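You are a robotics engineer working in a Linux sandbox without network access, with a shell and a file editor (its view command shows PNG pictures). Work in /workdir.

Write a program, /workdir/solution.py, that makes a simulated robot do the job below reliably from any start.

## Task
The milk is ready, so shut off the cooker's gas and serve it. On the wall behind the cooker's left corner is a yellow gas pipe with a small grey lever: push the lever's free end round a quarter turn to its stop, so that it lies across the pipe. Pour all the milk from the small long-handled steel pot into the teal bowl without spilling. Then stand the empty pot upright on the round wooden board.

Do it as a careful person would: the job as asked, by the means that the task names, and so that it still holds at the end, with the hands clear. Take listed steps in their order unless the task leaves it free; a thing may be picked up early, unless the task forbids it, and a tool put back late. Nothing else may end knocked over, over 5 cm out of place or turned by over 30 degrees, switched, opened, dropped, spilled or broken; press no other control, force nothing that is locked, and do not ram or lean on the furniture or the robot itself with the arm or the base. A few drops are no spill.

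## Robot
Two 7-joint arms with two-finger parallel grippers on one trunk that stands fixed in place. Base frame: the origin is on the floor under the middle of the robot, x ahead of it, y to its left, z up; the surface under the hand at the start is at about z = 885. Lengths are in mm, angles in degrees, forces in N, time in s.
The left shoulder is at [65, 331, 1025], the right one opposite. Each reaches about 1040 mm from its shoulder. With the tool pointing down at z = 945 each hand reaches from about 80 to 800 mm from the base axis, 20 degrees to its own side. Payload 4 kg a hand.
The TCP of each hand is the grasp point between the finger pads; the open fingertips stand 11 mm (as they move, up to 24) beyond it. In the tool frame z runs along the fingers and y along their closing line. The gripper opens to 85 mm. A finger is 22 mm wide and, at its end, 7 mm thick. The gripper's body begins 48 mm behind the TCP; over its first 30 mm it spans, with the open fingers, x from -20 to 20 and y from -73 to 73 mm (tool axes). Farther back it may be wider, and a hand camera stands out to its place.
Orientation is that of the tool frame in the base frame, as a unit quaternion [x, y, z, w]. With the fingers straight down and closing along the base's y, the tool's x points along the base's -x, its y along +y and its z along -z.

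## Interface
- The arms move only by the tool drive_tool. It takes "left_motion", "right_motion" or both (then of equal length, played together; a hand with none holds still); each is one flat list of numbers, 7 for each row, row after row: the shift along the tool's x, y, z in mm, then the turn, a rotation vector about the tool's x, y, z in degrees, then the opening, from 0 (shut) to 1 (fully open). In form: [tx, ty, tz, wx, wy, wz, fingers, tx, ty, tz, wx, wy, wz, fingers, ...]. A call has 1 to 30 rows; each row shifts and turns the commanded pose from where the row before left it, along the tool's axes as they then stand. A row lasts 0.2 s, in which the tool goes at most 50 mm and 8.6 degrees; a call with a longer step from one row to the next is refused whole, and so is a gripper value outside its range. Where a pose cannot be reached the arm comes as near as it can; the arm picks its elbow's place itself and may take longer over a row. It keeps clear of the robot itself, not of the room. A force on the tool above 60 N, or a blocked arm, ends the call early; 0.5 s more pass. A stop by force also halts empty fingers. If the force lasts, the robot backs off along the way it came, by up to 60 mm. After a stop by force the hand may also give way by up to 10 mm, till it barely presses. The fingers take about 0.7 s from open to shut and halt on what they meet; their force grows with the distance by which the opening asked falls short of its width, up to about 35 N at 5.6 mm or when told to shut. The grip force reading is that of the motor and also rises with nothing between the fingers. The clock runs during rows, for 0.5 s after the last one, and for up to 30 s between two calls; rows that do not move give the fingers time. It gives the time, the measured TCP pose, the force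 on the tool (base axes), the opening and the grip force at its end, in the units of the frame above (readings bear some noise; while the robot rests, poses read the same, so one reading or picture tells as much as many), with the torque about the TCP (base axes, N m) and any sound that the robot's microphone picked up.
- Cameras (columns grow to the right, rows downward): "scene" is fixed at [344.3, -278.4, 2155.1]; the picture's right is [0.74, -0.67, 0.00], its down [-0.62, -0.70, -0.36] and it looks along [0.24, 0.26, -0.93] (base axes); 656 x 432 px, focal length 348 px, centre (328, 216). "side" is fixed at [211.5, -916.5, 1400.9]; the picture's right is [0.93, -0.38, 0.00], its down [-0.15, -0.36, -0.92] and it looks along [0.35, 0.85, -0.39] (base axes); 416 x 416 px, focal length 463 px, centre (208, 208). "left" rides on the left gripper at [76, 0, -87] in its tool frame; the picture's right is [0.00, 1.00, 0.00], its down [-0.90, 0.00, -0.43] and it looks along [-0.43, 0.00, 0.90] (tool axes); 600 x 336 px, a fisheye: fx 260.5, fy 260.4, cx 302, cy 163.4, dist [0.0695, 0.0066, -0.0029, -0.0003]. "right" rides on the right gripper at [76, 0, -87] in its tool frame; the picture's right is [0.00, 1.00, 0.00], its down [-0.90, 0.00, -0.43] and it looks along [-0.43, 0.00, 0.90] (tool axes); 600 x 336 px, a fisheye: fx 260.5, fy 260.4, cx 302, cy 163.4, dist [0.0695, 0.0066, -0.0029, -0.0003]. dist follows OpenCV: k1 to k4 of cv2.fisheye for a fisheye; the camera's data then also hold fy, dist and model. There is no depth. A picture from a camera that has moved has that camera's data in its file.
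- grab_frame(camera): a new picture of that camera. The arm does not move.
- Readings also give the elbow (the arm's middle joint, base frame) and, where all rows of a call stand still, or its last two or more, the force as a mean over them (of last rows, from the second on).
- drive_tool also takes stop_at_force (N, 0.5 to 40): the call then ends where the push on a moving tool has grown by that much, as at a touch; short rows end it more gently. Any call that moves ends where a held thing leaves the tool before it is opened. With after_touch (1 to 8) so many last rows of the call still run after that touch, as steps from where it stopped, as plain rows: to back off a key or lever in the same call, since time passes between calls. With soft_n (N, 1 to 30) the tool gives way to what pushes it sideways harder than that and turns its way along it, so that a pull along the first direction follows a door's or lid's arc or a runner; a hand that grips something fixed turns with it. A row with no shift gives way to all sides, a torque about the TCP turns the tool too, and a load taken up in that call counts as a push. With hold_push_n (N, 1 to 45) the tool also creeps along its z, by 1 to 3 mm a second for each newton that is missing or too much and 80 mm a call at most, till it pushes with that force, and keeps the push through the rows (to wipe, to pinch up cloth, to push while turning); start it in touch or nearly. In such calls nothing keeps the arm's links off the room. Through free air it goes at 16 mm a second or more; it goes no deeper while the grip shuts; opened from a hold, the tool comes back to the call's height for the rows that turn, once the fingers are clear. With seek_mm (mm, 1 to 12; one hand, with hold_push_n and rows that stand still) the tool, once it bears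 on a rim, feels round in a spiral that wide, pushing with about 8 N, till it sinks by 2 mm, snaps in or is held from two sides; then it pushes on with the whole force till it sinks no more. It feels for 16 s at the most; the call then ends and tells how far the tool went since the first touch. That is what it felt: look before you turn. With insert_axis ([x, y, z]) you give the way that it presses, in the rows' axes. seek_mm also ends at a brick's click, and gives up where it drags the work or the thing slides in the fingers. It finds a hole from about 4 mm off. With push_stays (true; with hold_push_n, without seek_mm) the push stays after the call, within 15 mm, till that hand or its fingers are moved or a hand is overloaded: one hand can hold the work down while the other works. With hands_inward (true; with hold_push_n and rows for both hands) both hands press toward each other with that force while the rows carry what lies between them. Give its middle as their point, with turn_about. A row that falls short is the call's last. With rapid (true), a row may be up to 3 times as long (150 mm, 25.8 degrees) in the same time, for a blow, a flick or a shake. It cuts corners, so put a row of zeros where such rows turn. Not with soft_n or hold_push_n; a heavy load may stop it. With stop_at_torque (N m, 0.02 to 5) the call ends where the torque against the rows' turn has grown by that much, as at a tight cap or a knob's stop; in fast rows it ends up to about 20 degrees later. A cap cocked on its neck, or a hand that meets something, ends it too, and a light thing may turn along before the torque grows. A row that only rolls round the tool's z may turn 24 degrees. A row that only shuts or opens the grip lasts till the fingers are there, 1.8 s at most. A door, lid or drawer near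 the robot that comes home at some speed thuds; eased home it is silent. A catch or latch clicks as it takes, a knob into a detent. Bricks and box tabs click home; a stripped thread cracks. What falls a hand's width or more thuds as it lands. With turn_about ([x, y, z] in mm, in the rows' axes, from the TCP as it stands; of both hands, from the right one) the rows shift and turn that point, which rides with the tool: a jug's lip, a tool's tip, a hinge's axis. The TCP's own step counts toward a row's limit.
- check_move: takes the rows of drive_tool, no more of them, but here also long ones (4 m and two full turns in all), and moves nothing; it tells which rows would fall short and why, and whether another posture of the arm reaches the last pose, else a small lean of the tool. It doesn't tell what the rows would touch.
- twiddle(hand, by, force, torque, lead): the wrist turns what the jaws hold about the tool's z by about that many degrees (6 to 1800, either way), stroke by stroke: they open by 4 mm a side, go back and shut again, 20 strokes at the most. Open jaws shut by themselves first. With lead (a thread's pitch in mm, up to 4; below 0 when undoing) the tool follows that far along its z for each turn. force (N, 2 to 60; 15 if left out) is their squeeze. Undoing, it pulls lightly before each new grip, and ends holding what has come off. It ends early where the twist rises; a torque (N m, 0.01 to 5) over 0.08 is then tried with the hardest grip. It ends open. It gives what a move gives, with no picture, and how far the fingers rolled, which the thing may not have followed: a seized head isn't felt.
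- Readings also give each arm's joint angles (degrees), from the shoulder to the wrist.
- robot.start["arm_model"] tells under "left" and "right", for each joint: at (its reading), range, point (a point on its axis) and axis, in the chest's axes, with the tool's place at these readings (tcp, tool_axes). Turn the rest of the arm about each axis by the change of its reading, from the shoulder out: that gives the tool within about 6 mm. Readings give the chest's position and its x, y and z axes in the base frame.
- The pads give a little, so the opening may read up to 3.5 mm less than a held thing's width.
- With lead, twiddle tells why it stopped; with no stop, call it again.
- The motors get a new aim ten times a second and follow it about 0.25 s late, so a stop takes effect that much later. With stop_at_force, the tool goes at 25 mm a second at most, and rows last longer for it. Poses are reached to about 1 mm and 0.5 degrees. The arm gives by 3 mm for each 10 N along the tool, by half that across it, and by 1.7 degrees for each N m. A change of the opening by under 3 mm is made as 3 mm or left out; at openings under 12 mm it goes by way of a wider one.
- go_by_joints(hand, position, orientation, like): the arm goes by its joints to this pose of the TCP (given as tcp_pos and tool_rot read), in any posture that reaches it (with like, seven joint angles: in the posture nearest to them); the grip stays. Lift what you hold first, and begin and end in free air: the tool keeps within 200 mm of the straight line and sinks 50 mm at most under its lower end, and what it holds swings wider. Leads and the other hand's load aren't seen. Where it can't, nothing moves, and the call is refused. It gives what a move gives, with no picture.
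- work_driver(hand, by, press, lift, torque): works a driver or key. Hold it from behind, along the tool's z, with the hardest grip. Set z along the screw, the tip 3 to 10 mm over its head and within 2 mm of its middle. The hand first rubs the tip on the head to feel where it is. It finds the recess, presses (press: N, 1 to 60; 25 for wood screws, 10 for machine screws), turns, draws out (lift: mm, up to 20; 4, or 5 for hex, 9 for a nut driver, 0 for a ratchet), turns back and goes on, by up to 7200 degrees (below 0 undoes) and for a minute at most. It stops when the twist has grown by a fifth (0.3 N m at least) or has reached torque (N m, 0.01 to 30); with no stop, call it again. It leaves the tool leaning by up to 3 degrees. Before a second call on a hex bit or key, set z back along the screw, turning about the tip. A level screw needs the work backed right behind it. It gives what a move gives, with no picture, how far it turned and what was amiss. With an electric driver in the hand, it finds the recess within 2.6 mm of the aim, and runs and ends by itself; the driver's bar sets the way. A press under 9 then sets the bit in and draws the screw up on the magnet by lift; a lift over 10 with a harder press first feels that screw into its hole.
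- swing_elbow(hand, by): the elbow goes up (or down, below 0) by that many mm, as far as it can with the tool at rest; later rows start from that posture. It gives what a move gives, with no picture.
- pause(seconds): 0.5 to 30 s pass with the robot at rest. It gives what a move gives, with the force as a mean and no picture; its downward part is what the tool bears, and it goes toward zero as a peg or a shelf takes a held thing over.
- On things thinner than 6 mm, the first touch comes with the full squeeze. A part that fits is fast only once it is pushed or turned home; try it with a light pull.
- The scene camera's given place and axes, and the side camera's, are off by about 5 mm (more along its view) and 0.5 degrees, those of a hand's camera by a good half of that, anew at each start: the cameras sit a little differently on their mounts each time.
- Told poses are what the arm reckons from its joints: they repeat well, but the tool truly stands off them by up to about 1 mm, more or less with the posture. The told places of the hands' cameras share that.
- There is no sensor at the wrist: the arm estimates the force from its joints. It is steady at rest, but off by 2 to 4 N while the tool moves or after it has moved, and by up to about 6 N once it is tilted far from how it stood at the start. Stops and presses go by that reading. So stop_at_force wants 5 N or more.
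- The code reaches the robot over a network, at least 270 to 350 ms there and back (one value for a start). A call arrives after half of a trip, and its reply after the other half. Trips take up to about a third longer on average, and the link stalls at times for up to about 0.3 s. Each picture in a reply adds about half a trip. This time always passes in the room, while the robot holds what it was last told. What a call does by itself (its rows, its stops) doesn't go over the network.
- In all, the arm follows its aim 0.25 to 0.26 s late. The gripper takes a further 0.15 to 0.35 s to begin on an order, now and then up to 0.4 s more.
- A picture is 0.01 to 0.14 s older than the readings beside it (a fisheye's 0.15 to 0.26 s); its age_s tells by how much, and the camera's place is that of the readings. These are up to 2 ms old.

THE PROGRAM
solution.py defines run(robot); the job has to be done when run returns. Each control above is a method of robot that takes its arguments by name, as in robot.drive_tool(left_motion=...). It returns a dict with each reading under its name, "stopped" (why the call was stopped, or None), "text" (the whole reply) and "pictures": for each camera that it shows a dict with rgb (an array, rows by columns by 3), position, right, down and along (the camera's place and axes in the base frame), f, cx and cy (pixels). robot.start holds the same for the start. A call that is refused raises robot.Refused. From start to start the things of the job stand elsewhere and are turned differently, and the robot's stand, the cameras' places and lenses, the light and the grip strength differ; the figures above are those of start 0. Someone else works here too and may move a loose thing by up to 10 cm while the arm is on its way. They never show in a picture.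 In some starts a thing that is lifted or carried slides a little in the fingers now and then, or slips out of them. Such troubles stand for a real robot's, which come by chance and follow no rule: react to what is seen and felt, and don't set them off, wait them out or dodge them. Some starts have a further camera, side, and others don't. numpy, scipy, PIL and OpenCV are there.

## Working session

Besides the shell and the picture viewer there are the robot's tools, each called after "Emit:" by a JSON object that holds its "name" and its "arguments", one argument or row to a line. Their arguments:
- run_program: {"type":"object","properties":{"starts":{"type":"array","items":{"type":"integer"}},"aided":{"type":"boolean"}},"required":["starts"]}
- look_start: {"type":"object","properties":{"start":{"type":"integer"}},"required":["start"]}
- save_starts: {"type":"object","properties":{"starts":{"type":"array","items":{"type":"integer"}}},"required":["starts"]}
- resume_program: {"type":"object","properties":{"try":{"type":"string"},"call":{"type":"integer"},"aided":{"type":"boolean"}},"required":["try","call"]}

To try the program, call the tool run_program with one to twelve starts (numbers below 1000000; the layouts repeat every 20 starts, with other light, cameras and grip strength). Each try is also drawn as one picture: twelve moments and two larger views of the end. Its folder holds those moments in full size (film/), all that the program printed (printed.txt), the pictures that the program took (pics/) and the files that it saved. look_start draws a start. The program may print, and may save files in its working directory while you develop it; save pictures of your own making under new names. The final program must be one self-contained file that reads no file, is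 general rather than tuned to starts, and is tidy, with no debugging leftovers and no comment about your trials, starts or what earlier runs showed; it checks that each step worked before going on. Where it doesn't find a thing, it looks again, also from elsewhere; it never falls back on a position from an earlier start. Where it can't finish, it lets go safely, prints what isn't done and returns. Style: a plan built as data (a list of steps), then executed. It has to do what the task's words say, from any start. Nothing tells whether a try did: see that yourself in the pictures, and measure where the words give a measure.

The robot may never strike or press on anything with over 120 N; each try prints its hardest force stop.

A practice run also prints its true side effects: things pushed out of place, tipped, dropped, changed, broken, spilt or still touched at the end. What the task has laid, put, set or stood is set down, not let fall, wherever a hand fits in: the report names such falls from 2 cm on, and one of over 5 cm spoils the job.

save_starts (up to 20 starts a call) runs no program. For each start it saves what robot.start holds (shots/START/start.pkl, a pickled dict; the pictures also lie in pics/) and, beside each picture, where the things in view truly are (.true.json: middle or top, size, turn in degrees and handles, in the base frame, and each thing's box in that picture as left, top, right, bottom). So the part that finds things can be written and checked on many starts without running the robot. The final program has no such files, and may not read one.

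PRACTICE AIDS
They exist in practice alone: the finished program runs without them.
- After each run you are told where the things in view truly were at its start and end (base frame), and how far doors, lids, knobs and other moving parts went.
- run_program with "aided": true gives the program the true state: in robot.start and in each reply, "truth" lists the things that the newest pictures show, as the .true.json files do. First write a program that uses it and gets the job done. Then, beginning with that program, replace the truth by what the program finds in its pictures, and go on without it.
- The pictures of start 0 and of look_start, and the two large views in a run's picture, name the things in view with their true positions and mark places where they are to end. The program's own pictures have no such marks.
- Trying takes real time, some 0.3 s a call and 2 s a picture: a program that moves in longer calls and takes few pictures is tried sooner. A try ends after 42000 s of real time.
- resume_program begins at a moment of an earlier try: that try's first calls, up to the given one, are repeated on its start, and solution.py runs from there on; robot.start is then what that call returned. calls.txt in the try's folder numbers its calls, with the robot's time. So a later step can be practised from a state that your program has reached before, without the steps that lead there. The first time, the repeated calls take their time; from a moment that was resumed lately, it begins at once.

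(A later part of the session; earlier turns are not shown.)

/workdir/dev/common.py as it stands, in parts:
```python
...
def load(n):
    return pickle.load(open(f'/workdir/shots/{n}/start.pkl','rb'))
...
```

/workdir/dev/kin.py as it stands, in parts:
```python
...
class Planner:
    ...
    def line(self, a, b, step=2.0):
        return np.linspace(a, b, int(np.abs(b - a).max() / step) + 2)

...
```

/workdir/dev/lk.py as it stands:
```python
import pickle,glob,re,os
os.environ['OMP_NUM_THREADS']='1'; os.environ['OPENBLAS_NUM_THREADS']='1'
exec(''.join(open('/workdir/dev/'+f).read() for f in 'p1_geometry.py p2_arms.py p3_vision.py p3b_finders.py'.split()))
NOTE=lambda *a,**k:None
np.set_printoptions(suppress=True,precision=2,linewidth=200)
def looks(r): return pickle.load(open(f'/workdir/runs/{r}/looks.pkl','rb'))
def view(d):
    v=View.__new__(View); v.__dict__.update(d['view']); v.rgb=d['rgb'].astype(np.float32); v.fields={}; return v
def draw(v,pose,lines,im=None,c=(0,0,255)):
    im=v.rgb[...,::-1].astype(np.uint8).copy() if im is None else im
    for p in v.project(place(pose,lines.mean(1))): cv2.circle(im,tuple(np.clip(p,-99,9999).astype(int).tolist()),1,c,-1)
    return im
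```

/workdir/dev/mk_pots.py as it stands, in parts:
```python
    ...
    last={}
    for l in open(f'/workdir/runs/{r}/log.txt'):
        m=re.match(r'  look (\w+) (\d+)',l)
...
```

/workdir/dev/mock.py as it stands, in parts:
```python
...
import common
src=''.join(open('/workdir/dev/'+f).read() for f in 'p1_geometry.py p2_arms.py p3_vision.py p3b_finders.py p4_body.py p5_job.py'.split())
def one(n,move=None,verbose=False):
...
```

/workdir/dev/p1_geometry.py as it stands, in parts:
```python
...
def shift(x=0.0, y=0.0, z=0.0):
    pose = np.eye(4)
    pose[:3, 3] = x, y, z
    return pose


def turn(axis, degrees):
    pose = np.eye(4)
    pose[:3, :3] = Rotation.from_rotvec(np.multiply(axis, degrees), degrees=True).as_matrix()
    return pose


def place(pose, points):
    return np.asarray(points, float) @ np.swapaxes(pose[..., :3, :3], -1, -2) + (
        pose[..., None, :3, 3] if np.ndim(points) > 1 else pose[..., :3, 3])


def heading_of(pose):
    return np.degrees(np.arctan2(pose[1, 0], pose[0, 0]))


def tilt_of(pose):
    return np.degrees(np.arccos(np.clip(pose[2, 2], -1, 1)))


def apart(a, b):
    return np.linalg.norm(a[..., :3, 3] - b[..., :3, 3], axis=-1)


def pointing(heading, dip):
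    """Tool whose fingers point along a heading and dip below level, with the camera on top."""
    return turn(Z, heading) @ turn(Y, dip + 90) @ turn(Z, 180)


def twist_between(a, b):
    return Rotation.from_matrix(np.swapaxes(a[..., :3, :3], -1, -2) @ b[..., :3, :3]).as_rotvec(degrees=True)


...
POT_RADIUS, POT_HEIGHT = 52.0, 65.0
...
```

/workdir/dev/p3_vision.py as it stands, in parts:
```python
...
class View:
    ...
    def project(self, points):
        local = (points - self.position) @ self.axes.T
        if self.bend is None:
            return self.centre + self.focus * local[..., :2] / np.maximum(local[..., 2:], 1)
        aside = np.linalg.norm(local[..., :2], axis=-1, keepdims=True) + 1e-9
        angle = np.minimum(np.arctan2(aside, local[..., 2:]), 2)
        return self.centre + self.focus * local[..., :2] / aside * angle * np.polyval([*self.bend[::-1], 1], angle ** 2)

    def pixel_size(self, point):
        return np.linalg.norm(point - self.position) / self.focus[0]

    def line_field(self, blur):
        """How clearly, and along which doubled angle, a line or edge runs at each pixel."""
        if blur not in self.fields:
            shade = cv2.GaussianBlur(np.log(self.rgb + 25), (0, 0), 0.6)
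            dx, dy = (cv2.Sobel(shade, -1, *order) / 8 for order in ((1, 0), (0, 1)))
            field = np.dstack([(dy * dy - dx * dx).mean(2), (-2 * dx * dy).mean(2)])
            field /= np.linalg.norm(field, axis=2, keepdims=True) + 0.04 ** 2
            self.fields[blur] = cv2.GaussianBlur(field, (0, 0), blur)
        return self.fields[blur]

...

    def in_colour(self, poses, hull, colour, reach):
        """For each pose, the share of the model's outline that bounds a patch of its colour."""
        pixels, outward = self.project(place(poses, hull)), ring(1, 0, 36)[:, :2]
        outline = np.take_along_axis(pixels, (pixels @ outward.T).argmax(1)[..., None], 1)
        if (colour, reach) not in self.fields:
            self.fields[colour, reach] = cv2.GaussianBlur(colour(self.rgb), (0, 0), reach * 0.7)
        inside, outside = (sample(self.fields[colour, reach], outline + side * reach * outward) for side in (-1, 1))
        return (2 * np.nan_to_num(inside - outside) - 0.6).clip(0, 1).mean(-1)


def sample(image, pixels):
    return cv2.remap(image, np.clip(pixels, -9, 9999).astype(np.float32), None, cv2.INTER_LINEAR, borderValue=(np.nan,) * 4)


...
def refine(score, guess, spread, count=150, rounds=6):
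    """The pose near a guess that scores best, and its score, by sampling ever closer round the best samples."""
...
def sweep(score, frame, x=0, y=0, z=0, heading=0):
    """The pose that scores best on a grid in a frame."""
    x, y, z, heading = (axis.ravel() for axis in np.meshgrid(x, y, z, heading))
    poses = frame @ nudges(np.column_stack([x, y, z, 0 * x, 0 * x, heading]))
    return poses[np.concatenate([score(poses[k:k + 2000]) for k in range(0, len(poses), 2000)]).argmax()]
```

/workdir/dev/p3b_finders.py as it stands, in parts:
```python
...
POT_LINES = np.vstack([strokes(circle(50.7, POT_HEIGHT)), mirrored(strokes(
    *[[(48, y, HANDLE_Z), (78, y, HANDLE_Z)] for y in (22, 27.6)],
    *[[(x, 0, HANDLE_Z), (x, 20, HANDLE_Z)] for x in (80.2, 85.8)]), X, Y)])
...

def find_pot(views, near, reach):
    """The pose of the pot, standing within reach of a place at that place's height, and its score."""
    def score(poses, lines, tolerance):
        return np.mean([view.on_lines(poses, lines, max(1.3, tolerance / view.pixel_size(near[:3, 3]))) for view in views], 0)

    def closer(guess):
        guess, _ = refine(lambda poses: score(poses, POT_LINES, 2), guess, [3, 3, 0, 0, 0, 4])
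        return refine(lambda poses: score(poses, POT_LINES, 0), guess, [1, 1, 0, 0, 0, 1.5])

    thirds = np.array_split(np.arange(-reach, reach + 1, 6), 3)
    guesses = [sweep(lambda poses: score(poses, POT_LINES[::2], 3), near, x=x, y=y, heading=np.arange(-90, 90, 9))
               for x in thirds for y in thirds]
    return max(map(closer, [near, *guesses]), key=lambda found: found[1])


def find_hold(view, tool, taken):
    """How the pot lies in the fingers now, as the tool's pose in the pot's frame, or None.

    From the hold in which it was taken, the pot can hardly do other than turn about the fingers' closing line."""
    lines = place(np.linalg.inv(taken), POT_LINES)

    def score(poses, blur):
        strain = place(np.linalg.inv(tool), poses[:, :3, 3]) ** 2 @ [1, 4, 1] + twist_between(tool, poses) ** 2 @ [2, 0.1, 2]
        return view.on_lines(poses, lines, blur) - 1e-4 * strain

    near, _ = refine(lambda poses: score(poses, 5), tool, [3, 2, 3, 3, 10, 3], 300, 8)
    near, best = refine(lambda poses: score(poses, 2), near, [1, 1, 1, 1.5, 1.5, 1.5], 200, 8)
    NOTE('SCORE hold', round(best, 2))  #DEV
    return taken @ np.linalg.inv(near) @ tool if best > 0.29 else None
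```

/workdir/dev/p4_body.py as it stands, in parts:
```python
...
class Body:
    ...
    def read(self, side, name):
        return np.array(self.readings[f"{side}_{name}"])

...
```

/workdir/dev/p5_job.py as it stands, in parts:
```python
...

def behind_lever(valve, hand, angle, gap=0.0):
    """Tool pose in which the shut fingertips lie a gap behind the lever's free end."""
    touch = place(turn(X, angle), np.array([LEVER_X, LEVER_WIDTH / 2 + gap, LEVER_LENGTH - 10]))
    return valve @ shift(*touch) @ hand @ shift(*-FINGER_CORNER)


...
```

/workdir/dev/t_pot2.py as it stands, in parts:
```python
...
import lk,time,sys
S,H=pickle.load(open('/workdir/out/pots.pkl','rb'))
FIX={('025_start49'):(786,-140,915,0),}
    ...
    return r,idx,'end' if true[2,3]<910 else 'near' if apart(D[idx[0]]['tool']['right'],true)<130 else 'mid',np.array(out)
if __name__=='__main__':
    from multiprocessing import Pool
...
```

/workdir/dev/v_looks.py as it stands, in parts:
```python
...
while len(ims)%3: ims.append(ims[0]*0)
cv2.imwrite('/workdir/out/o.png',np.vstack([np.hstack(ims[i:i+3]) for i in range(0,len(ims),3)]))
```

```bash
cd /workdir/dev; mkdir -p old4; cp p*.py old4/; python3 - <<'E'
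import re
s=open('p3_vision.py').read()
a=s.index('    def line_field'); b=s.index('    def in_colour')
s=s[:a]+'''    def line_field(self, blur, pale):
        """How clearly, and along which doubled angle, a line or edge runs at each pixel."""
        if (blur, pale) not in self.fields:
            shade = cv2.GaussianBlur(np.log(self.rgb + 25), (0, 0), 0.6)
            dx, dy = (cv2.Sobel(shade, -1, *order) / 8 for order in ((1, 0), (0, 1)))
            field = np.dstack([(dy * dy - dx * dx).mean(2), (-2 * dx * dy).mean(2)])
            field /= np.linalg.norm(field, axis=2, keepdims=True) + 0.04 ** 2
            if pale:
                grey = self.rgb.mean(2)
                field[ndimage.binary_dilation(grey < 0.18 * np.percentile(grey, 80), iterations=2)] = 0
            self.fields[blur, pale] = cv2.GaussianBlur(field, (0, 0), blur)
        return self.fields[blur, pale]

    def on_lines(self, poses, lines, blur, pale=False):
        """For each pose, how well the model's strokes lie on lines of the picture (0 to 1).

        For a pale thing, the edges of black things such as grates and fingers don't count."""
        first, second = (self.project(place(poses, lines[:, end])) for end in (0, 1))
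        along, found = second - first, sample(self.line_field(blur, pale), (first + second) / 2)
        x, y = along[..., 0], along[..., 1]
        return np.nan_to_num((found[..., 0] * (x * x - y * y) + found[..., 1] * 2 * x * y) / (x * x + y * y + 1e-9)).mean(-1)

'''+s[b:]
open('p3_vision.py','w').write(s)
s=open('p3b_finders.py').read()
a=s.index('def find_pot(')
s=s[:a]+'''def find_pot(views, near, reach):
    """The pose of the pot, standing or leaning within reach of a place at about its height, and its score."""
    rim = shift(z=POT_HEIGHT)

    def score(poses, tolerance, lines=POT_LINES - POT_HEIGHT * Z):
        return np.mean([view.on_lines(poses, lines, max(1.3, tolerance / view.pixel_size(near[:3, 3])), pale=True)
                        for view in views], 0)

    def standing(guess):
        guess, _ = refine(lambda poses: score(poses, 2), guess, [3, 3, 0, 0, 0, 4])
        return refine(lambda poses: score(poses, 0), guess, [1, 1, 0, 0, 0, 1.5])

    def leaning(guess):
        for tolerance, spread in (4, [6, 6, 10, 10, 10, 8]), (2, [2, 2, 4, 5, 5, 3]), (0, [1, 1, 2, 2, 2, 1.5]):
            guess, fit = refine(lambda poses: score(poses, tolerance), guess, spread, 200, 8)
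        return guess, fit - 0.06

    thirds = np.array_split(np.arange(-reach, reach + 1, 6), 3)
    guesses = [sweep(lambda poses: score(poses, 3, POT_LINES[::2] - POT_HEIGHT * Z), near @ rim, x=x, y=y,
                     heading=np.arange(-90, 90, 9)) for x in thirds for y in thirds]
    found = sorted(map(standing, [near @ rim, *guesses]), key=lambda option: -option[1])
    pot, fit = max(found + [leaning(guess) for guess, _ in found[:3]], key=lambda option: option[1])
    return pot @ np.linalg.inv(rim), fit


# The wall stays between the pads, so the pot can only sink, run along its rim and turn about the closing line.
SLIDES = [(turn(Z, along) @ shift(z=sunk), turn(Y, turned))
          for along in range(-18, 19, 3) for sunk in range(-3, 28, 3) for turned in range(-36, 19, 3)]


def find_hold(view, tool, taken):
    """How the pot lies in the fingers now, as the tool's pose in the pot's frame, or None."""
    before, after = np.swapaxes(SLIDES, 0, 1)
    holds = before @ taken @ after
    likely = holds[np.argsort(-view.on_lines(tool @ np.linalg.inv(holds), POT_LINES, 4, pale=True))[:3]]

    def closer(hold):
        lines = place(np.linalg.inv(hold), POT_LINES)
        near, fit = refine(lambda poses: view.on_lines(poses, lines, 2, pale=True) - 2e-4 * twist_between(tool, poses) ** 2 @ [1, 0, 1],
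                           tool, [1.5, 1.5, 1.5, 2, 2, 2], 150, 7)
        return hold @ np.linalg.inv(near) @ tool, fit

    hold, fit = max(map(closer, likely), key=lambda option: option[1])
    NOTE('SCORE hold', round(fit, 2))  #DEV
    return hold if fit > 0.2 else None
'''
open('p3b_finders.py','w').write(s)
E
cat > t_hold.py <<'E'
from lk import *
import lk,time,sys
exec(open('p5_job.py').read().split('def behind_lever')[0])
S,H=pickle.load(open('/workdir/out/pots.pkl','rb'))
OLD=[turn(Z, flip + side * 20) @ shift(-6, -side * 50, 62) @ pointing(0, dip) for flip in (0, 180) for side in (-1, 1) for dip in (40, 55)]
def cases():
    for r in sorted({s['run'] for s in S}):
        if len(sys.argv)>1 and not any(r.endswith(a) for a in sys.argv[1:]): continue
        out=[];last=None;pot=None;taken=None;fresh=False
        for l in open(f'/workdir/runs/{r}/log.txt'):
            m=re.match(r'  look right (\d+)',l)
            if m: last=int(m[1])
            m=re.match(r'pot close \[([^\]]*)\] (\S+)',l)
            if m: pot=shift(*np.array(m[1].split(),float))@turn(Z,float(m[2])); fresh=True
            if l.startswith('SCORE hold'): out.append((last,pot if fresh else None)); fresh=False
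        yield r,out
def one(c):
    r,out=c; D=looks(r); res=[]; ims=[]
    for k,pot in out:
        tool=D[k]['tool']['right']
        if pot is not None: taken=min(OLD,key=lambda h:apart(pot@h,tool)+np.linalg.norm(twist_between(pot@h,tool)))
        sc=[]; lk.NOTE=lambda *a:sc.append(a[1]); t=time.process_time()
        v=view(D[k]); h=lk.find_hold(v,tool,taken); t=time.process_time()-t
        if h is None: res.append(f'{k}:None {sc[0]}'); continue
        tip=np.array([0,0,15.])
        res.append(f"{k}:{sc[0]} s{place(h,tip)[2]-place(taken,tip)[2]:.0f} r{np.hypot(*place(h,tip)[:2]):.0f} {twist_between(taken,h).round().astype(int)}")
        ims.append(draw(v,tool@np.linalg.inv(h),POT_LINES)[:,230:530])
    return r,res,ims,t if out else 0
if __name__=='__main__':
    from multiprocessing import Pool
    R=Pool(2).map(one,list(cases()))
    for r,res,_,t in R: print(r[-2:],f'{t:.1f}s',' | '.join(res).replace('  ',' '))
    ims=[i for r in R if r[0].endswith('53') for i in r[2]][:18]
    while len(ims)%6: ims.append(ims[0]*0)
    if ims: cv2.imwrite('/workdir/out/o.png',np.vstack([np.hstack(ims[i:i+6]) for i in range(0,len(ims),6)]))
E
time python3 t_hold.py
```

```text
40 0.0s 
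41 0.0s 
44 0.0s 
46 0.0s 
47 0.0s 
51 0.0s 
56 0.0s 
57 0.0s 
42 0.0s 
43 0.0s 
45 0.0s 
48 0.0s 
49 0.0s 
50 0.0s 
49 0.4s 8:0.31 s5 r46 [-4 -1 1] | 9:0.32 s4 r46 [-4 1 2] | 11:0.33 s7 r49 [-1 -2 1] | 13:0.26 s3 r48 [-1 -3 0] | 14:0.36 s5 r48 [-2 -6 1] | 16:0.36 s6 r48 [-4 -6 1] | 18:0.37 s8 r47 [ -2 -12  0] | 20:0.38 s8 r47 [ -2 -12  0] | 22:0.38 s8 r47 [ -2 -12  0]
52 0.4s 8:0.33 s4 r48 [ 2 -2 -2] | 9:0.34 s7 r49 [ -1 -11  0]
53 0.4s 8:0.32 s-0 r47 [ 1 0 -4] | 9:0.32 s10 r50 [ 0 -9 1] | 11:0.38 s12 r48 [ 0 -9 -1] | 13:0.29 s8 r49 [ 2 -18 -5] | 14:0.29 s11 r50 [ 3 -16 -4] | 15:0.35 s10 r48 [ 2 -18 -5] | 17:0.34 s9 r49 [ 2 -18 -5] | 19:0.35 s20 r48 [ 2 -20 -5] | 21:0.35 s22 r48 [ 2 -20 -5] | 23:0.31 s30 r51 [ -2 -19 -5] | 24:0.33 s29 r50 [ 1 -20 -4] | 26:0.34 s29 r48 [ 1 -18 -5] | 28:0.33 s28 r48 [ 0 -20 -5] | 30:0.23 s28 r50 [ -8 -16 -5] | 31:0.25 s28 r49 [ -8 -18 -7] | 33:0.29 s27 r52 [-11 -15 -6] | 35:0.25 s31 r50 [ -7 -17 -7] | 36:0.26 s32 r53 [ -8 -16 -5]
54 0.4s 8:0.32 s5 r50 [-1 0 0] | 16:0.32 s8 r51 [-1 -1 2] | 17:0.31 s9 r50 [-1 0 1] | 19:0.36 s7 r47 [ 2 -1 1] | 21:0.29 s6 r49 [-1 -5 1] | 22:0.31 s5 r49 [-1 -4 1] | 23:0.37 s4 r49 [-3 -6 2] | 25:0.37 s5 r49 [-3 -6 2] | 27:0.39 s9 r47 [ 2 -8 3] | 29:0.38 s3 r48 [-2 -5 1]
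55 0.4s 8:0.28 s1 r47 [ 2 0 -2] | 9:0.3 s2 r47 [ 1 -2 -2] | 11:0.35 s4 r47 [ 2 -1 0] | 13:None 0.19 | 14:0.35 s4 r47 [ 2 -1 0] | 16:0.36 s4 r47 [ 2 -1 0] | 18:0.35 s2 r48 [ 1 -1 -1] | 20:0.35 s3 r48 [ 1 -1 0]
58 0.4s 8:0.29 s-0 r48 [-1 0 -2] | 9:0.32 s5 r49 [ 1 -3 0] | 11:0.35 s3 r48 [ 0 -1 0] | 13:0.2 s0 r48 [ 0 1 -1] | 14:0.36 s1 r47 [ 0 0 -1] | 16:0.36 s1 r47 [ 0 -1 -1] | 18:0.31 s2 r48 [ 0 -1 -1] | 20:0.34 s1 r47 [-1 -2 -1]
59 0.4s 8:0.32 s2 r47 [ 0 -1 -1] | 9:0.33 s6 r49 [ 1 -3 0] | 11:0.37 s5 r47 [ 0 -2 1] | 13:0.25 s1 r48 [1 0 0] | 14:0.37 s0 r48 [-1 0 0] | 16:0.37 s2 r48 [ 0 -1 0] | 18:0.35 s4 r48 [ 0 -2 0] | 20:0.37 s2 r47 [ 0 -1 0]
real	0m14.193s
user	0m24.432s
sys	0m1.153s
```

View /workdir/out/o.png

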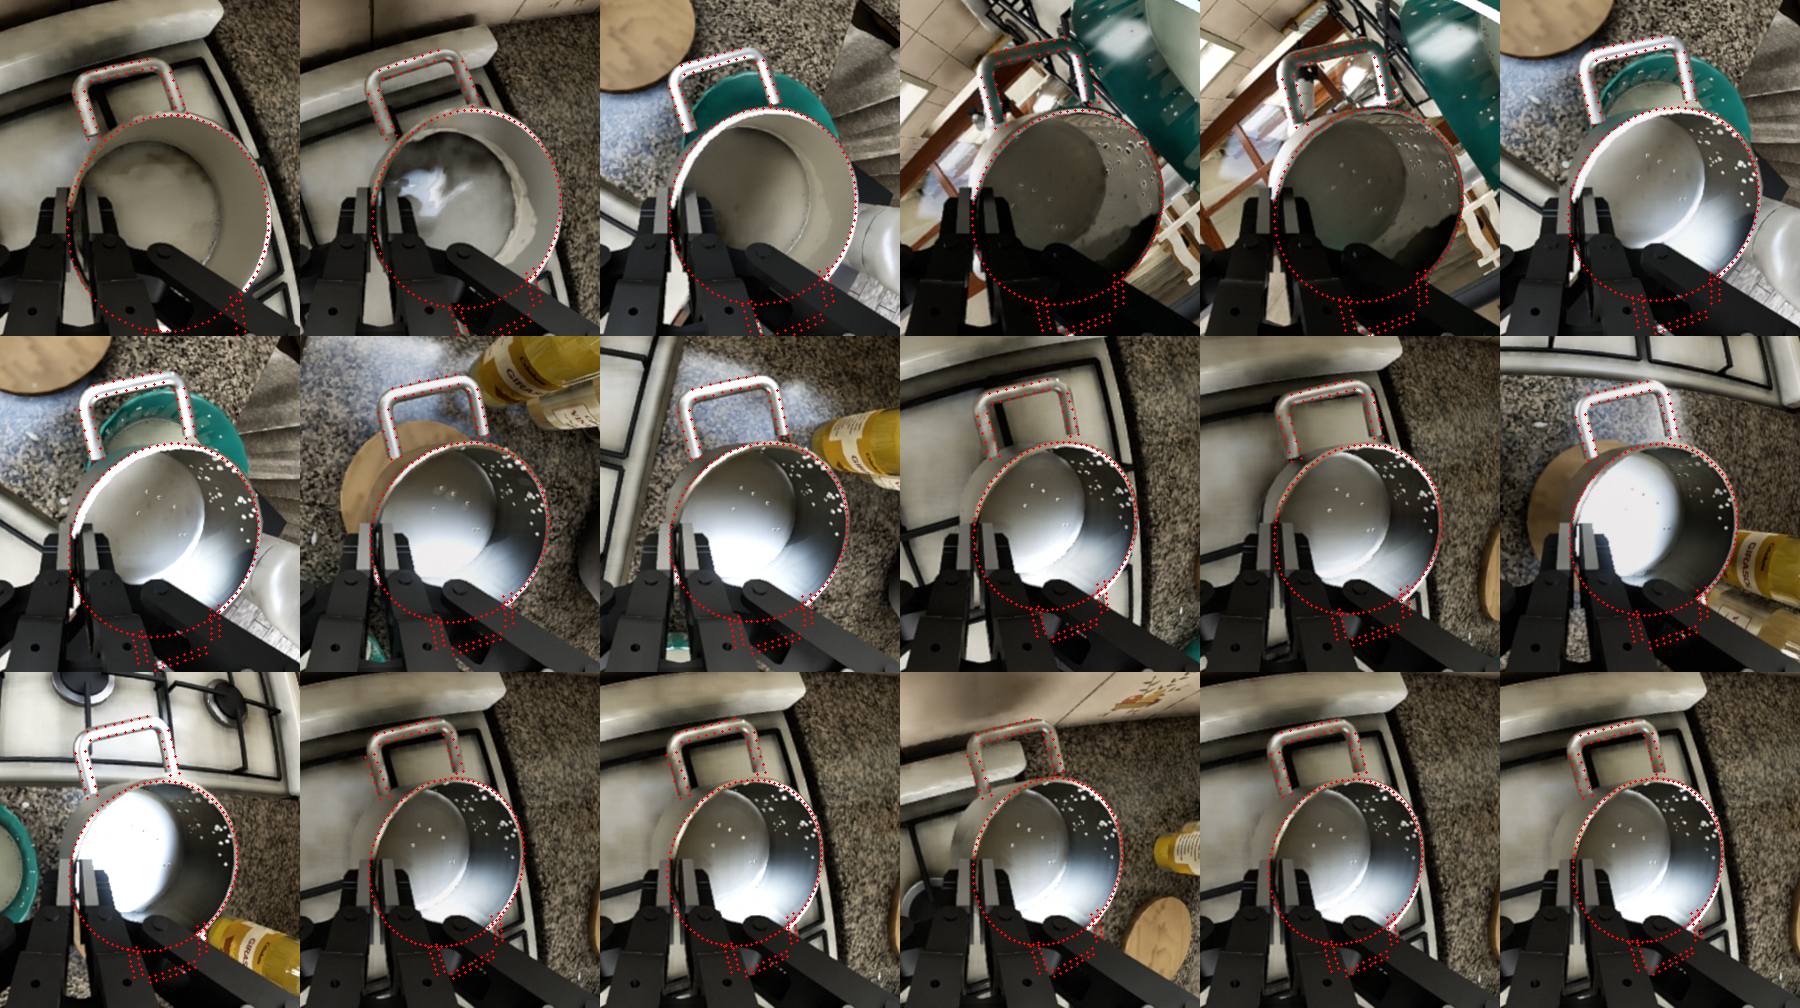

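```bash
cd /workdir/dev; python3 - <<'E'
s=open('p3b_finders.py').read()
a=s.index('# The wall stays between')
s=s[:a]+'''def find_hold(view, tool, last):
    """How the pot lies in the fingers now, as the tool's pose in the pot's frame, or None.

    Its wall stays between the pads, so from the last hold it can only sink, run along its rim and turn."""
    def score(holds, blur):
        change = apart(holds, last) + np.linalg.norm(twist_between(last, holds) * [1, 0.3, 1], axis=-1)
        return view.on_lines(tool @ np.linalg.inv(holds), POT_LINES, blur) - 0.0015 * change

    runs = np.array([shift(z=sunk) @ turn(Z, along) for sunk in range(-12, 25, 3) for along in range(-12, 13, 3)])
    holds = (runs[:, None] @ last @ [turn(Y, turned) for turned in range(-24, 25, 3)]).reshape(-1, 4, 4)
    hold, fit = max((refine(lambda holds: score(holds, 2), guess, [1.5, 1.5, 1.5, 2, 2, 2], 150, 7)
                     for guess in [last, *holds[np.argsort(-score(holds, 4))[:3]]]), key=lambda option: option[1])
    NOTE('SCORE hold', round(fit, 2))  #DEV
    return hold if fit > 0.22 else None
'''
open('p3b_finders.py','w').write(s)
s=open('t_hold.py').read()
s=s.replace("if l.startswith('SCORE hold'):","if l.startswith('SCORE hold' if r>='026' else 'held'):")
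s=s.replace("if pot is not None: taken=min","if pot is not None: last=taken=min").replace("lk.find_hold(v,tool,taken)","lk.find_hold(v,tool,last)").replace("        tip=np","        last=h; tip=np")
s=s.replace("""res.append(f"{k}:{sc[0]} s{place(h,tip)[2]-place(taken,tip)[2]:.0f} r{np.hypot(*place(h,tip)[:2]):.0f} {twist_between(taken,h).round().astype(int)}")""","""res.append(f"{sc[0]*100:.0f} s{place(h,tip)[2]-place(taken,tip)[2]:.0f} "+','.join(map(str,twist_between(taken,h).round().astype(int))))""")
open('t_hold.py','w').write(s)
E
time python3 t_hold.py
```

```text
40 0.4s 39 s2 -1,-2,0 | 40 s3 -1,-2,0 | 42 s3 0,1,0 | 38 s4 1,-1,0 | 42 s4 0,-6,1 | 42 s4 0,-6,1 | 42 s4 0,-8,0 | 44 s4 0,-8,1
41 0.3s 38 s-2 -2,-1,-1 | 38 s-1 -2,-1,-1 | 43 s-0 0,1,-1 | 37 s0 0,1,-1 | 43 s0 0,0,0 | 42 s0 0,-1,0 | 41 s0 0,-1,0 | 43 s1 0,-1,0
44 0.4s 39 s1 0,1,0 | 38 s2 0,-1,0 | 40 s3 -1,0,1 | 40 s3 1,-2,0 | 40 s4 0,-2,1 | 40 s4 1,-3,1 | 40 s4 1,-3,1 | 41 s4 1,-3,1 | 41 s5 0,-9,0 | 41 s5 0,-9,0 | 42 s5 0,-9,0
46 0.4s 40 s0 0,0,-3 | 38 s-0 0,-1,-4 | 42 s1 0,1,-3 | 38 s3 2,-2,-2 | 41 s2 1,-2,-2 | 40 s2 1,-3,-2 | 41 s3 1,-5,-2 | 41 s4 1,-5,-2
47 0.4s 37 s-1 0,0,-2 | 37 s-1 0,-1,-3 | 39 s0 1,2,-2 | 35 s1 1,-1,-3 | 36 s2 1,0,-2 | 37 s-0 -1,-2,-1 | 38 s0 -1,0,-1 | 39 s-2 -2,-1,-3
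51 0.4s 38 s0 0,0,-1 | 40 s2 0,-2,0 | 43 s-0 0,1,-1 | 39 s-0 0,-1,-2 | 40 s-0 0,1,-1 | 39 s-0 0,1,-1 | 41 s-0 0,-2,-1 | 43 s0 -1,-2,-1
56 0.4s 38 s1 0,-1,-1 | 40 s1 0,-1,-1 | 43 s-0 0,0,-1 | 37 s-0 0,0,-1 | 41 s-0 0,0,-1 | 42 s-0 0,0,-1 | 41 s-1 -1,-1,-1 | 41 s-1 -1,-1,-1
57 0.4s 37 s2 0,-2,0 | 38 s3 0,-2,0 | 42 s1 1,0,0 | 39 s2 -1,-5,0 | 39 s3 0,-5,2 | 40 s3 0,-6,3 | 40 s5 1,-9,2 | 41 s5 1,-12,0
42 0.4s 35 s0 0,0,0 | 37 s1 0,0,-1 | 38 s2 0,2,1 | 38 s4 0,-1,1 | 37 s2 -4,-3,1 | 39 s2 -4,-3,1 | 38 s2 -3,-3,1 | 39 s3 -1,-4,0
43 0.4s 37 s2 0,0,0 | 37 s2 0,0,1 | 40 s0 -1,1,1 | 33 s1 -2,0,0 | 40 s0 -2,-1,0 | 41 s0 -2,-1,0 | 40 s-1 -3,-1,0 | 41 s-2 -3,-1,0
45 0.4s 39 s-0 0,-2,-1 | 38 s0 0,-2,-1 | 41 s0 0,0,-1 | 33 s1 1,-3,-2 | 41 s-0 1,-1,-1 | 41 s-0 1,-1,-2 | 41 s-1 1,-1,-2 | 42 s-1 0,-2,-3
48 0.4s 38 s0 0,-1,-1 | 37 s1 0,-1,-2 | 40 s-1 0,1,-2 | 37 s-1 1,1,-2 | 41 s-2 0,1,-2 | 40 s-2 0,1,-2 | 38 s-1 -1,-2,-2 | 39 s-1 -1,-1,-2
49 0.0s 
50 0.4s 38 s3 3,0,0 | 37 s2 0,0,0 | 39 s3 -1,-3,-1 | 42 s1 0,-2,0 | 35 s1 0,-4,-1 | 43 s2 0,-2,0 | 43 s2 0,-2,0 | 40 s2 0,-4,-1 | 42 s2 0,-4,-1
49 0.4s 34 s2 -2,1,2 | 36 s2 -2,0,2 | 37 s6 -1,-1,1 | 35 s7 -2,-6,0 | 39 s8 -2,-4,0 | 40 s8 -2,-4,0 | 42 s6 0,-12,2 | 42 s6 0,-12,1 | 42 s5 0,-11,1
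52 0.4s 39 s-0 0,-1,-2 | 38 s3 -3,-11,-2
53 0.4s 38 s-0 1,0,-3 | 37 s7 -2,-7,0 | 42 s8 -1,-8,-2 | 37 s9 1,-15,-4 | 35 s9 1,-17,-5 | 39 s15 3,-20,-3 | 39 s15 4,-20,-2 | 39 s22 1,-22,-4 | 40 s22 0,-21,-4 | 39 s25 -4,-23,-5 | 41 s26 -1,-21,-5 | 37 s27 -3,-20,-5 | 37 s27 -3,-20,-5 | 38 s27 -9,-17,-8 | 40 s27 -9,-17,-8 | 36 s25 -12,-16,-7 | 40 s25 -11,-16,-7 | 39 s25 -11,-16,-7
54 0.4s 38 s1 1,0,-1 | 35 s5 -2,1,1 | 37 s6 0,-1,1 | 42 s5 1,1,0 | 35 s7 -1,-6,1 | 36 s9 0,-8,3 | 42 s7 0,-3,3 | 43 s7 1,-4,3 | 43 s8 0,-7,3 | 41 s7 0,-6,2
55 0.4s 36 s0 0,0,-1 | 37 s1 -1,-1,-2 | 39 s2 -2,-1,0 | 36 s2 0,-1,-1 | 39 s2 -2,-1,0 | 40 s1 -2,-1,0 | 40 s2 -1,-2,-1 | 41 s1 -2,-3,-1
58 0.4s 38 s0 0,-1,-1 | 38 s1 -1,-2,-1 | 40 s2 1,0,-1 | 35 s2 1,-1,-1 | 41 s2 1,-1,0 | 41 s2 1,-1,0 | 39 s2 1,-2,-1 | 42 s3 1,-2,-1
59 0.4s 40 s1 -1,0,-1 | 39 s1 -1,-1,-1 | 42 s1 -1,1,-1 | 35 s1 -1,0,-1 | 41 s1 0,0,0 | 42 s1 0,0,0 | 40 s1 -1,-2,0 | 42 s1 -1,-2,0
real	0m38.158s
user	1m8.255s
sys	0m1.891s
```

```bash
cd /workdir/dev; sed -i 's/return hold if fit > 0.22 else None/return hold if fit > 0.25 else None/' p3b_finders.py; cat > t_pot.py <<'E'
from lk import *
import lk,time,sys
S,H=pickle.load(open('/workdir/out/pots.pkl','rb'))
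def kitchen(r):
    l=[l for l in open(f'/workdir/runs/{r}/log.txt') if l.startswith('kitchen')][0]; return shift(*np.array(re.findall(r'-?[\d.]+',l)[:3],float))
def one(s):
    r=s['run']; D=looks(r); views=[view(D[i]) for i in s['looks']]; K=kitchen(r); true=shift(*s['at'])@turn(Z,s['heading']); t=time.process_time()
    lean=r=='026_start52' and s['looks'][0]>8
    if r=='025_start49': true=shift(786,-140,915)
    if r=='026_start54' and s['looks'][0]==11: true=shift(712.5,-16.4,915)@turn(Z,3)
    if lean: true=shift(617,-137,915)@turn(Z,45)
    kind='far' if len(views)>1 else 'end' if true[2,3]<910 else 'near' if apart(D[s['looks'][0]]['tool']['right'],true)<130 else 'mid'
    if kind=='far':
        p,f=find_pot(views,K@shift(z=915),238); false=find_pot(views,K@shift(-20,-500,890),238)[1]
    else:
        p,f=find_pot(views,true@shift(17,-11,0)@turn(Z,10),56); false=find_pot(views,true@shift(-100,110,0),56)[1]
    if lean: print(kind,s['looks'],place(p,32.5*Z).round(),'head',heading_of(p).round(),'tilt',tilt_of(p).round(),p[:3,2],f.round(2),'false',false.round(2),flush=True); return 'lean',0,0,0,0,0,0
    dh=abs((heading_of(p)-heading_of(true)+90)%180-90)
    if apart(p,true)>6 or dh>4 or tilt_of(p)>0.1: print(r,kind,s['looks'],p[:3,3].round(),true[:3,3],dh.round(),tilt_of(p).round(),f.round(2),flush=True)
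    return kind,f,false,apart(p,true),dh,tilt_of(p),time.process_time()-t
if __name__=='__main__':
    from multiprocessing import Pool
    R=Pool(2).map(one,[s for s in S if not(s['run']=='025_start49' and s['looks'][0]>12)],1)
    for k in ('far','mid','near','end'):
        A=np.array([x[1:] for x in R if x[0]==k]); print(k,len(A),'true',np.sort(A[:,0])[:5],'false',np.sort(A[:,1])[-4:],'max err',A[:,2:5].max(0),'cpu',A[:,5].mean().round(1))
E
time python3 t_pot.py
```

```text
023_start40 near [7] [687. -42. 910.] [685.3 -38.9 915. ] 2.0 3.0 0.39
023_start40 far [4, 5] [724.  38. 941.] [678.4 -42.1 915. ] 49.0 34.0 0.41
023_start44 far [4, 5] [678. -18. 940.] [630.7 -92.5 915. ] 43.0 34.0 0.34
023_start46 far [5, 6] [734. -26. 964.] [734.8 -92.9 915. ] 57.0 29.0 0.39
023_start47 far [4, 5] [694.  26. 933.] [632.9 -39.9 915. ] 52.0 34.0 0.4
023_start57 far [5, 6] [766. 108. 941.] [733.5   6.9 915. ] 46.0 31.0 0.43
025_start43 far [4, 5] [793.  41. 920.] [731.3 -94.6 915. ] 53.0 32.0 0.32
025_start45 far [5, 6] [750. -21. 953.] [732.5 -90.9 915. ] 53.0 31.0 0.36
025_start49 far [4, 5] [ 776. -141.  915.] [ 786. -140.  915.] 0.0 0.0 0.33
026_start52 far [4, 5] [721.  -3. 947.] [684.5 -95.2 915. ] 61.0 32.0 0.42
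far [11, 12] [ 619. -137.  929.] head 50.0 tilt 22.0 [-0.04 -0.37  0.93] 0.22 false 0.18
mid [15] [ 618. -135.  930.] head 49.0 tilt 25.0 [ 0.   -0.42  0.91] 0.42 false 0.24
far [13, 14] [ 618. -136.  933.] head 50.0 tilt 24.0 [-0.07 -0.4   0.91] 0.28 false 0.18
mid [18] [ 669. -119.  948.] head 90.0 tilt 0.0 [0. 0. 1.] 0.25 false 0.24
far [16, 17] [ 616. -135.  932.] head 50.0 tilt 25.0 [ 0.01 -0.43  0.9 ] 0.29 false 0.13
mid [21] [ 619. -135.  929.] head 49.0 tilt 24.0 [-0.07 -0.41  0.91] 0.38 false 0.25
far [19, 20] [ 616. -138.  930.] head 50.0 tilt 22.0 [-0.03 -0.38  0.93] 0.33 false 0.2
near [22] [ 618. -138.  931.] head 50.0 tilt 22.0 [-0.05 -0.37  0.93] 0.23 false 0.53
mid [25] [ 617. -135.  932.] head 49.0 tilt 25.0 [-0.05 -0.42  0.91] 0.46 false 0.22
near [26] [ 619. -139.  930.] head 51.0 tilt 21.0 [-0.03 -0.36  0.93] 0.22 false 0.54
mid [27] [ 618. -138.  930.] head 50.0 tilt 21.0 [-0.05 -0.36  0.93] 0.35 false 0.29
far [23, 24] [ 613. -136.  934.] head 48.0 tilt 27.0 [ 0.06 -0.45  0.89] 0.29 false 0.13
026_start54 far [4, 5] [721.  30. 942.] [680.7 -42.3 915. ] 57.0 32.0 0.42
far 26 true [0.24 0.27 0.3  0.3  0.31] false [0.29 0.29 0.3  0.31] max err [149.28  60.57  34.09] cpu 13.2
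mid 25 true [0.44 0.45 0.45 0.45 0.45] false [0.21 0.22 0.22 0.22] max err [2.59 0.55 0.  ] cpu 3.6
near 24 true [0.36 0.37 0.39 0.39 0.39] false [0.17 0.19 0.2  0.21] max err [6.39 1.51 2.68] cpu 3.7
end 18 true [0.55 0.56 0.56 0.56 0.57] false [0.19 0.2  0.2  0.3 ] max err [1.33 0.49 0.  ] cpu 3.6
real	5m38.669s
user	10m52.429s
sys	0m14.235s
```

```bash
cd /workdir/dev; python3 - <<'E'
s=open('p3b_finders.py').read()
a=s.index('def find_pot('); b=s.index('def find_hold(')
s=s[:a]+'''def find_pot(views, near, reach):
    """The pose of the pot, standing or leaning within reach of a place at about its height, and its score."""
    rim, lines = near @ shift(z=POT_HEIGHT), POT_LINES - POT_HEIGHT * Z

    def score(poses, tolerance, every=1):
        return np.mean([view.on_lines(poses, lines[::every], max(1.3, tolerance / view.pixel_size(rim[:3, 3])), pale=True)
                        for view in views], 0)

    def facing(poses):
        """A rim seen edge-on would fit any straight line."""
        sight = np.array([view.position - poses[:, :3, 3] for view in views])
        return np.clip(4 * (sight * poses[:, :3, 2]).sum(-1) / np.linalg.norm(sight, axis=-1) - 1.4, 0, 1).min(0)

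    def standing(guess):
        guess, _ = refine(lambda poses: score(poses, 2), guess, [3, 3, 0, 0, 0, 4])
        return refine(lambda poses: score(poses, 0), guess, [1, 1, 0, 0, 0, 1.5])

    def leaning(guess):
        for tolerance, spread in (4, [6, 6, 10, 10, 10, 8]), (2, [2, 2, 4, 5, 5, 3]), (0, [1, 1, 2, 2, 2, 1.5]):
            guess, fit = refine(lambda poses: score(poses, tolerance) * facing(poses), guess, spread, 200, 8)
        return guess, (fit - 0.08) * (abs(guess[2, 3] - rim[2, 3]) < 35)

    thirds = np.array_split(np.arange(-reach, reach + 1, 6), 3)
    guesses = [sweep(lambda poses: score(poses, 3, every=2), rim, x=x, y=y, heading=np.arange(-90, 90, 9))
               for x in thirds for y in thirds]
    found = sorted(map(standing, [rim, *guesses]), key=lambda option: -option[1])
    pot, fit = max(found + [leaning(guess) for guess, _ in found[:3]], key=lambda option: option[1])
    return pot @ shift(z=-POT_HEIGHT), fit


'''+s[b:]
open('p3b_finders.py','w').write(s)
E
time python3 t_pot.py
```

```text
025_start49 far [4, 5] [ 776. -141.  915.] [ 786. -140.  915.] 0.0 0.0 0.33
far [11, 12] [ 700. -157.  948.] head 35.0 tilt 0.0 [0. 0. 1.] 0.15 false 0.16
mid [15] [ 617. -135.  930.] head 49.0 tilt 25.0 [ 0.   -0.42  0.91] 0.4 false 0.22
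far [13, 14] [ 612. -138.  948.] head 43.0 tilt 0.0 [0. 0. 1.] 0.26 false 0.18
mid [18] [ 669. -119.  948.] head 90.0 tilt 0.0 [0. 0. 1.] 0.25 false 0.22
far [16, 17] [ 615. -135.  933.] head 49.0 tilt 25.0 [ 0.03 -0.43  0.9 ] 0.27 false 0.13
mid [21] [ 619. -135.  929.] head 49.0 tilt 24.0 [-0.07 -0.41  0.91] 0.36 false 0.21
far [19, 20] [ 616. -138.  930.] head 50.0 tilt 22.0 [-0.03 -0.38  0.93] 0.31 false 0.15
near [22] [ 627. -139.  926.] head 49.0 tilt 29.0 [-0.47 -0.11  0.88] 0.16 false 0.18
mid [25] [ 617. -135.  932.] head 49.0 tilt 25.0 [-0.05 -0.42  0.91] 0.44 false 0.22
near [26] [ 619. -139.  930.] head 51.0 tilt 21.0 [-0.04 -0.36  0.93] 0.2 false 0.19
far [23, 24] [ 622. -141.  931.] head 48.0 tilt 20.0 [-0.32 -0.12  0.94] 0.27 false 0.13
mid [27] [ 618. -138.  930.] head 50.0 tilt 21.0 [-0.04 -0.36  0.93] 0.33 false 0.27
far 26 true [0.24 0.26 0.27 0.28 0.3 ] false [0.2  0.2  0.21 0.23] max err [10.4   1.67  0.  ] cpu 12.3
mid 25 true [0.44 0.45 0.45 0.45 0.45] false [0.2  0.2  0.2  0.21] max err [2.56 0.5  0.  ] cpu 3.5
near 24 true [0.36 0.37 0.38 0.39 0.39] false [0.16 0.19 0.19 0.19] max err [1.56 0.78 0.  ] cpu 3.5
end 18 true [0.55 0.56 0.56 0.56 0.57] false [0.17 0.18 0.2  0.26] max err [1.31 0.5  0.  ] cpu 3.5
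real	5m30.853s
user	10m19.701s
sys	0m12.991s
```

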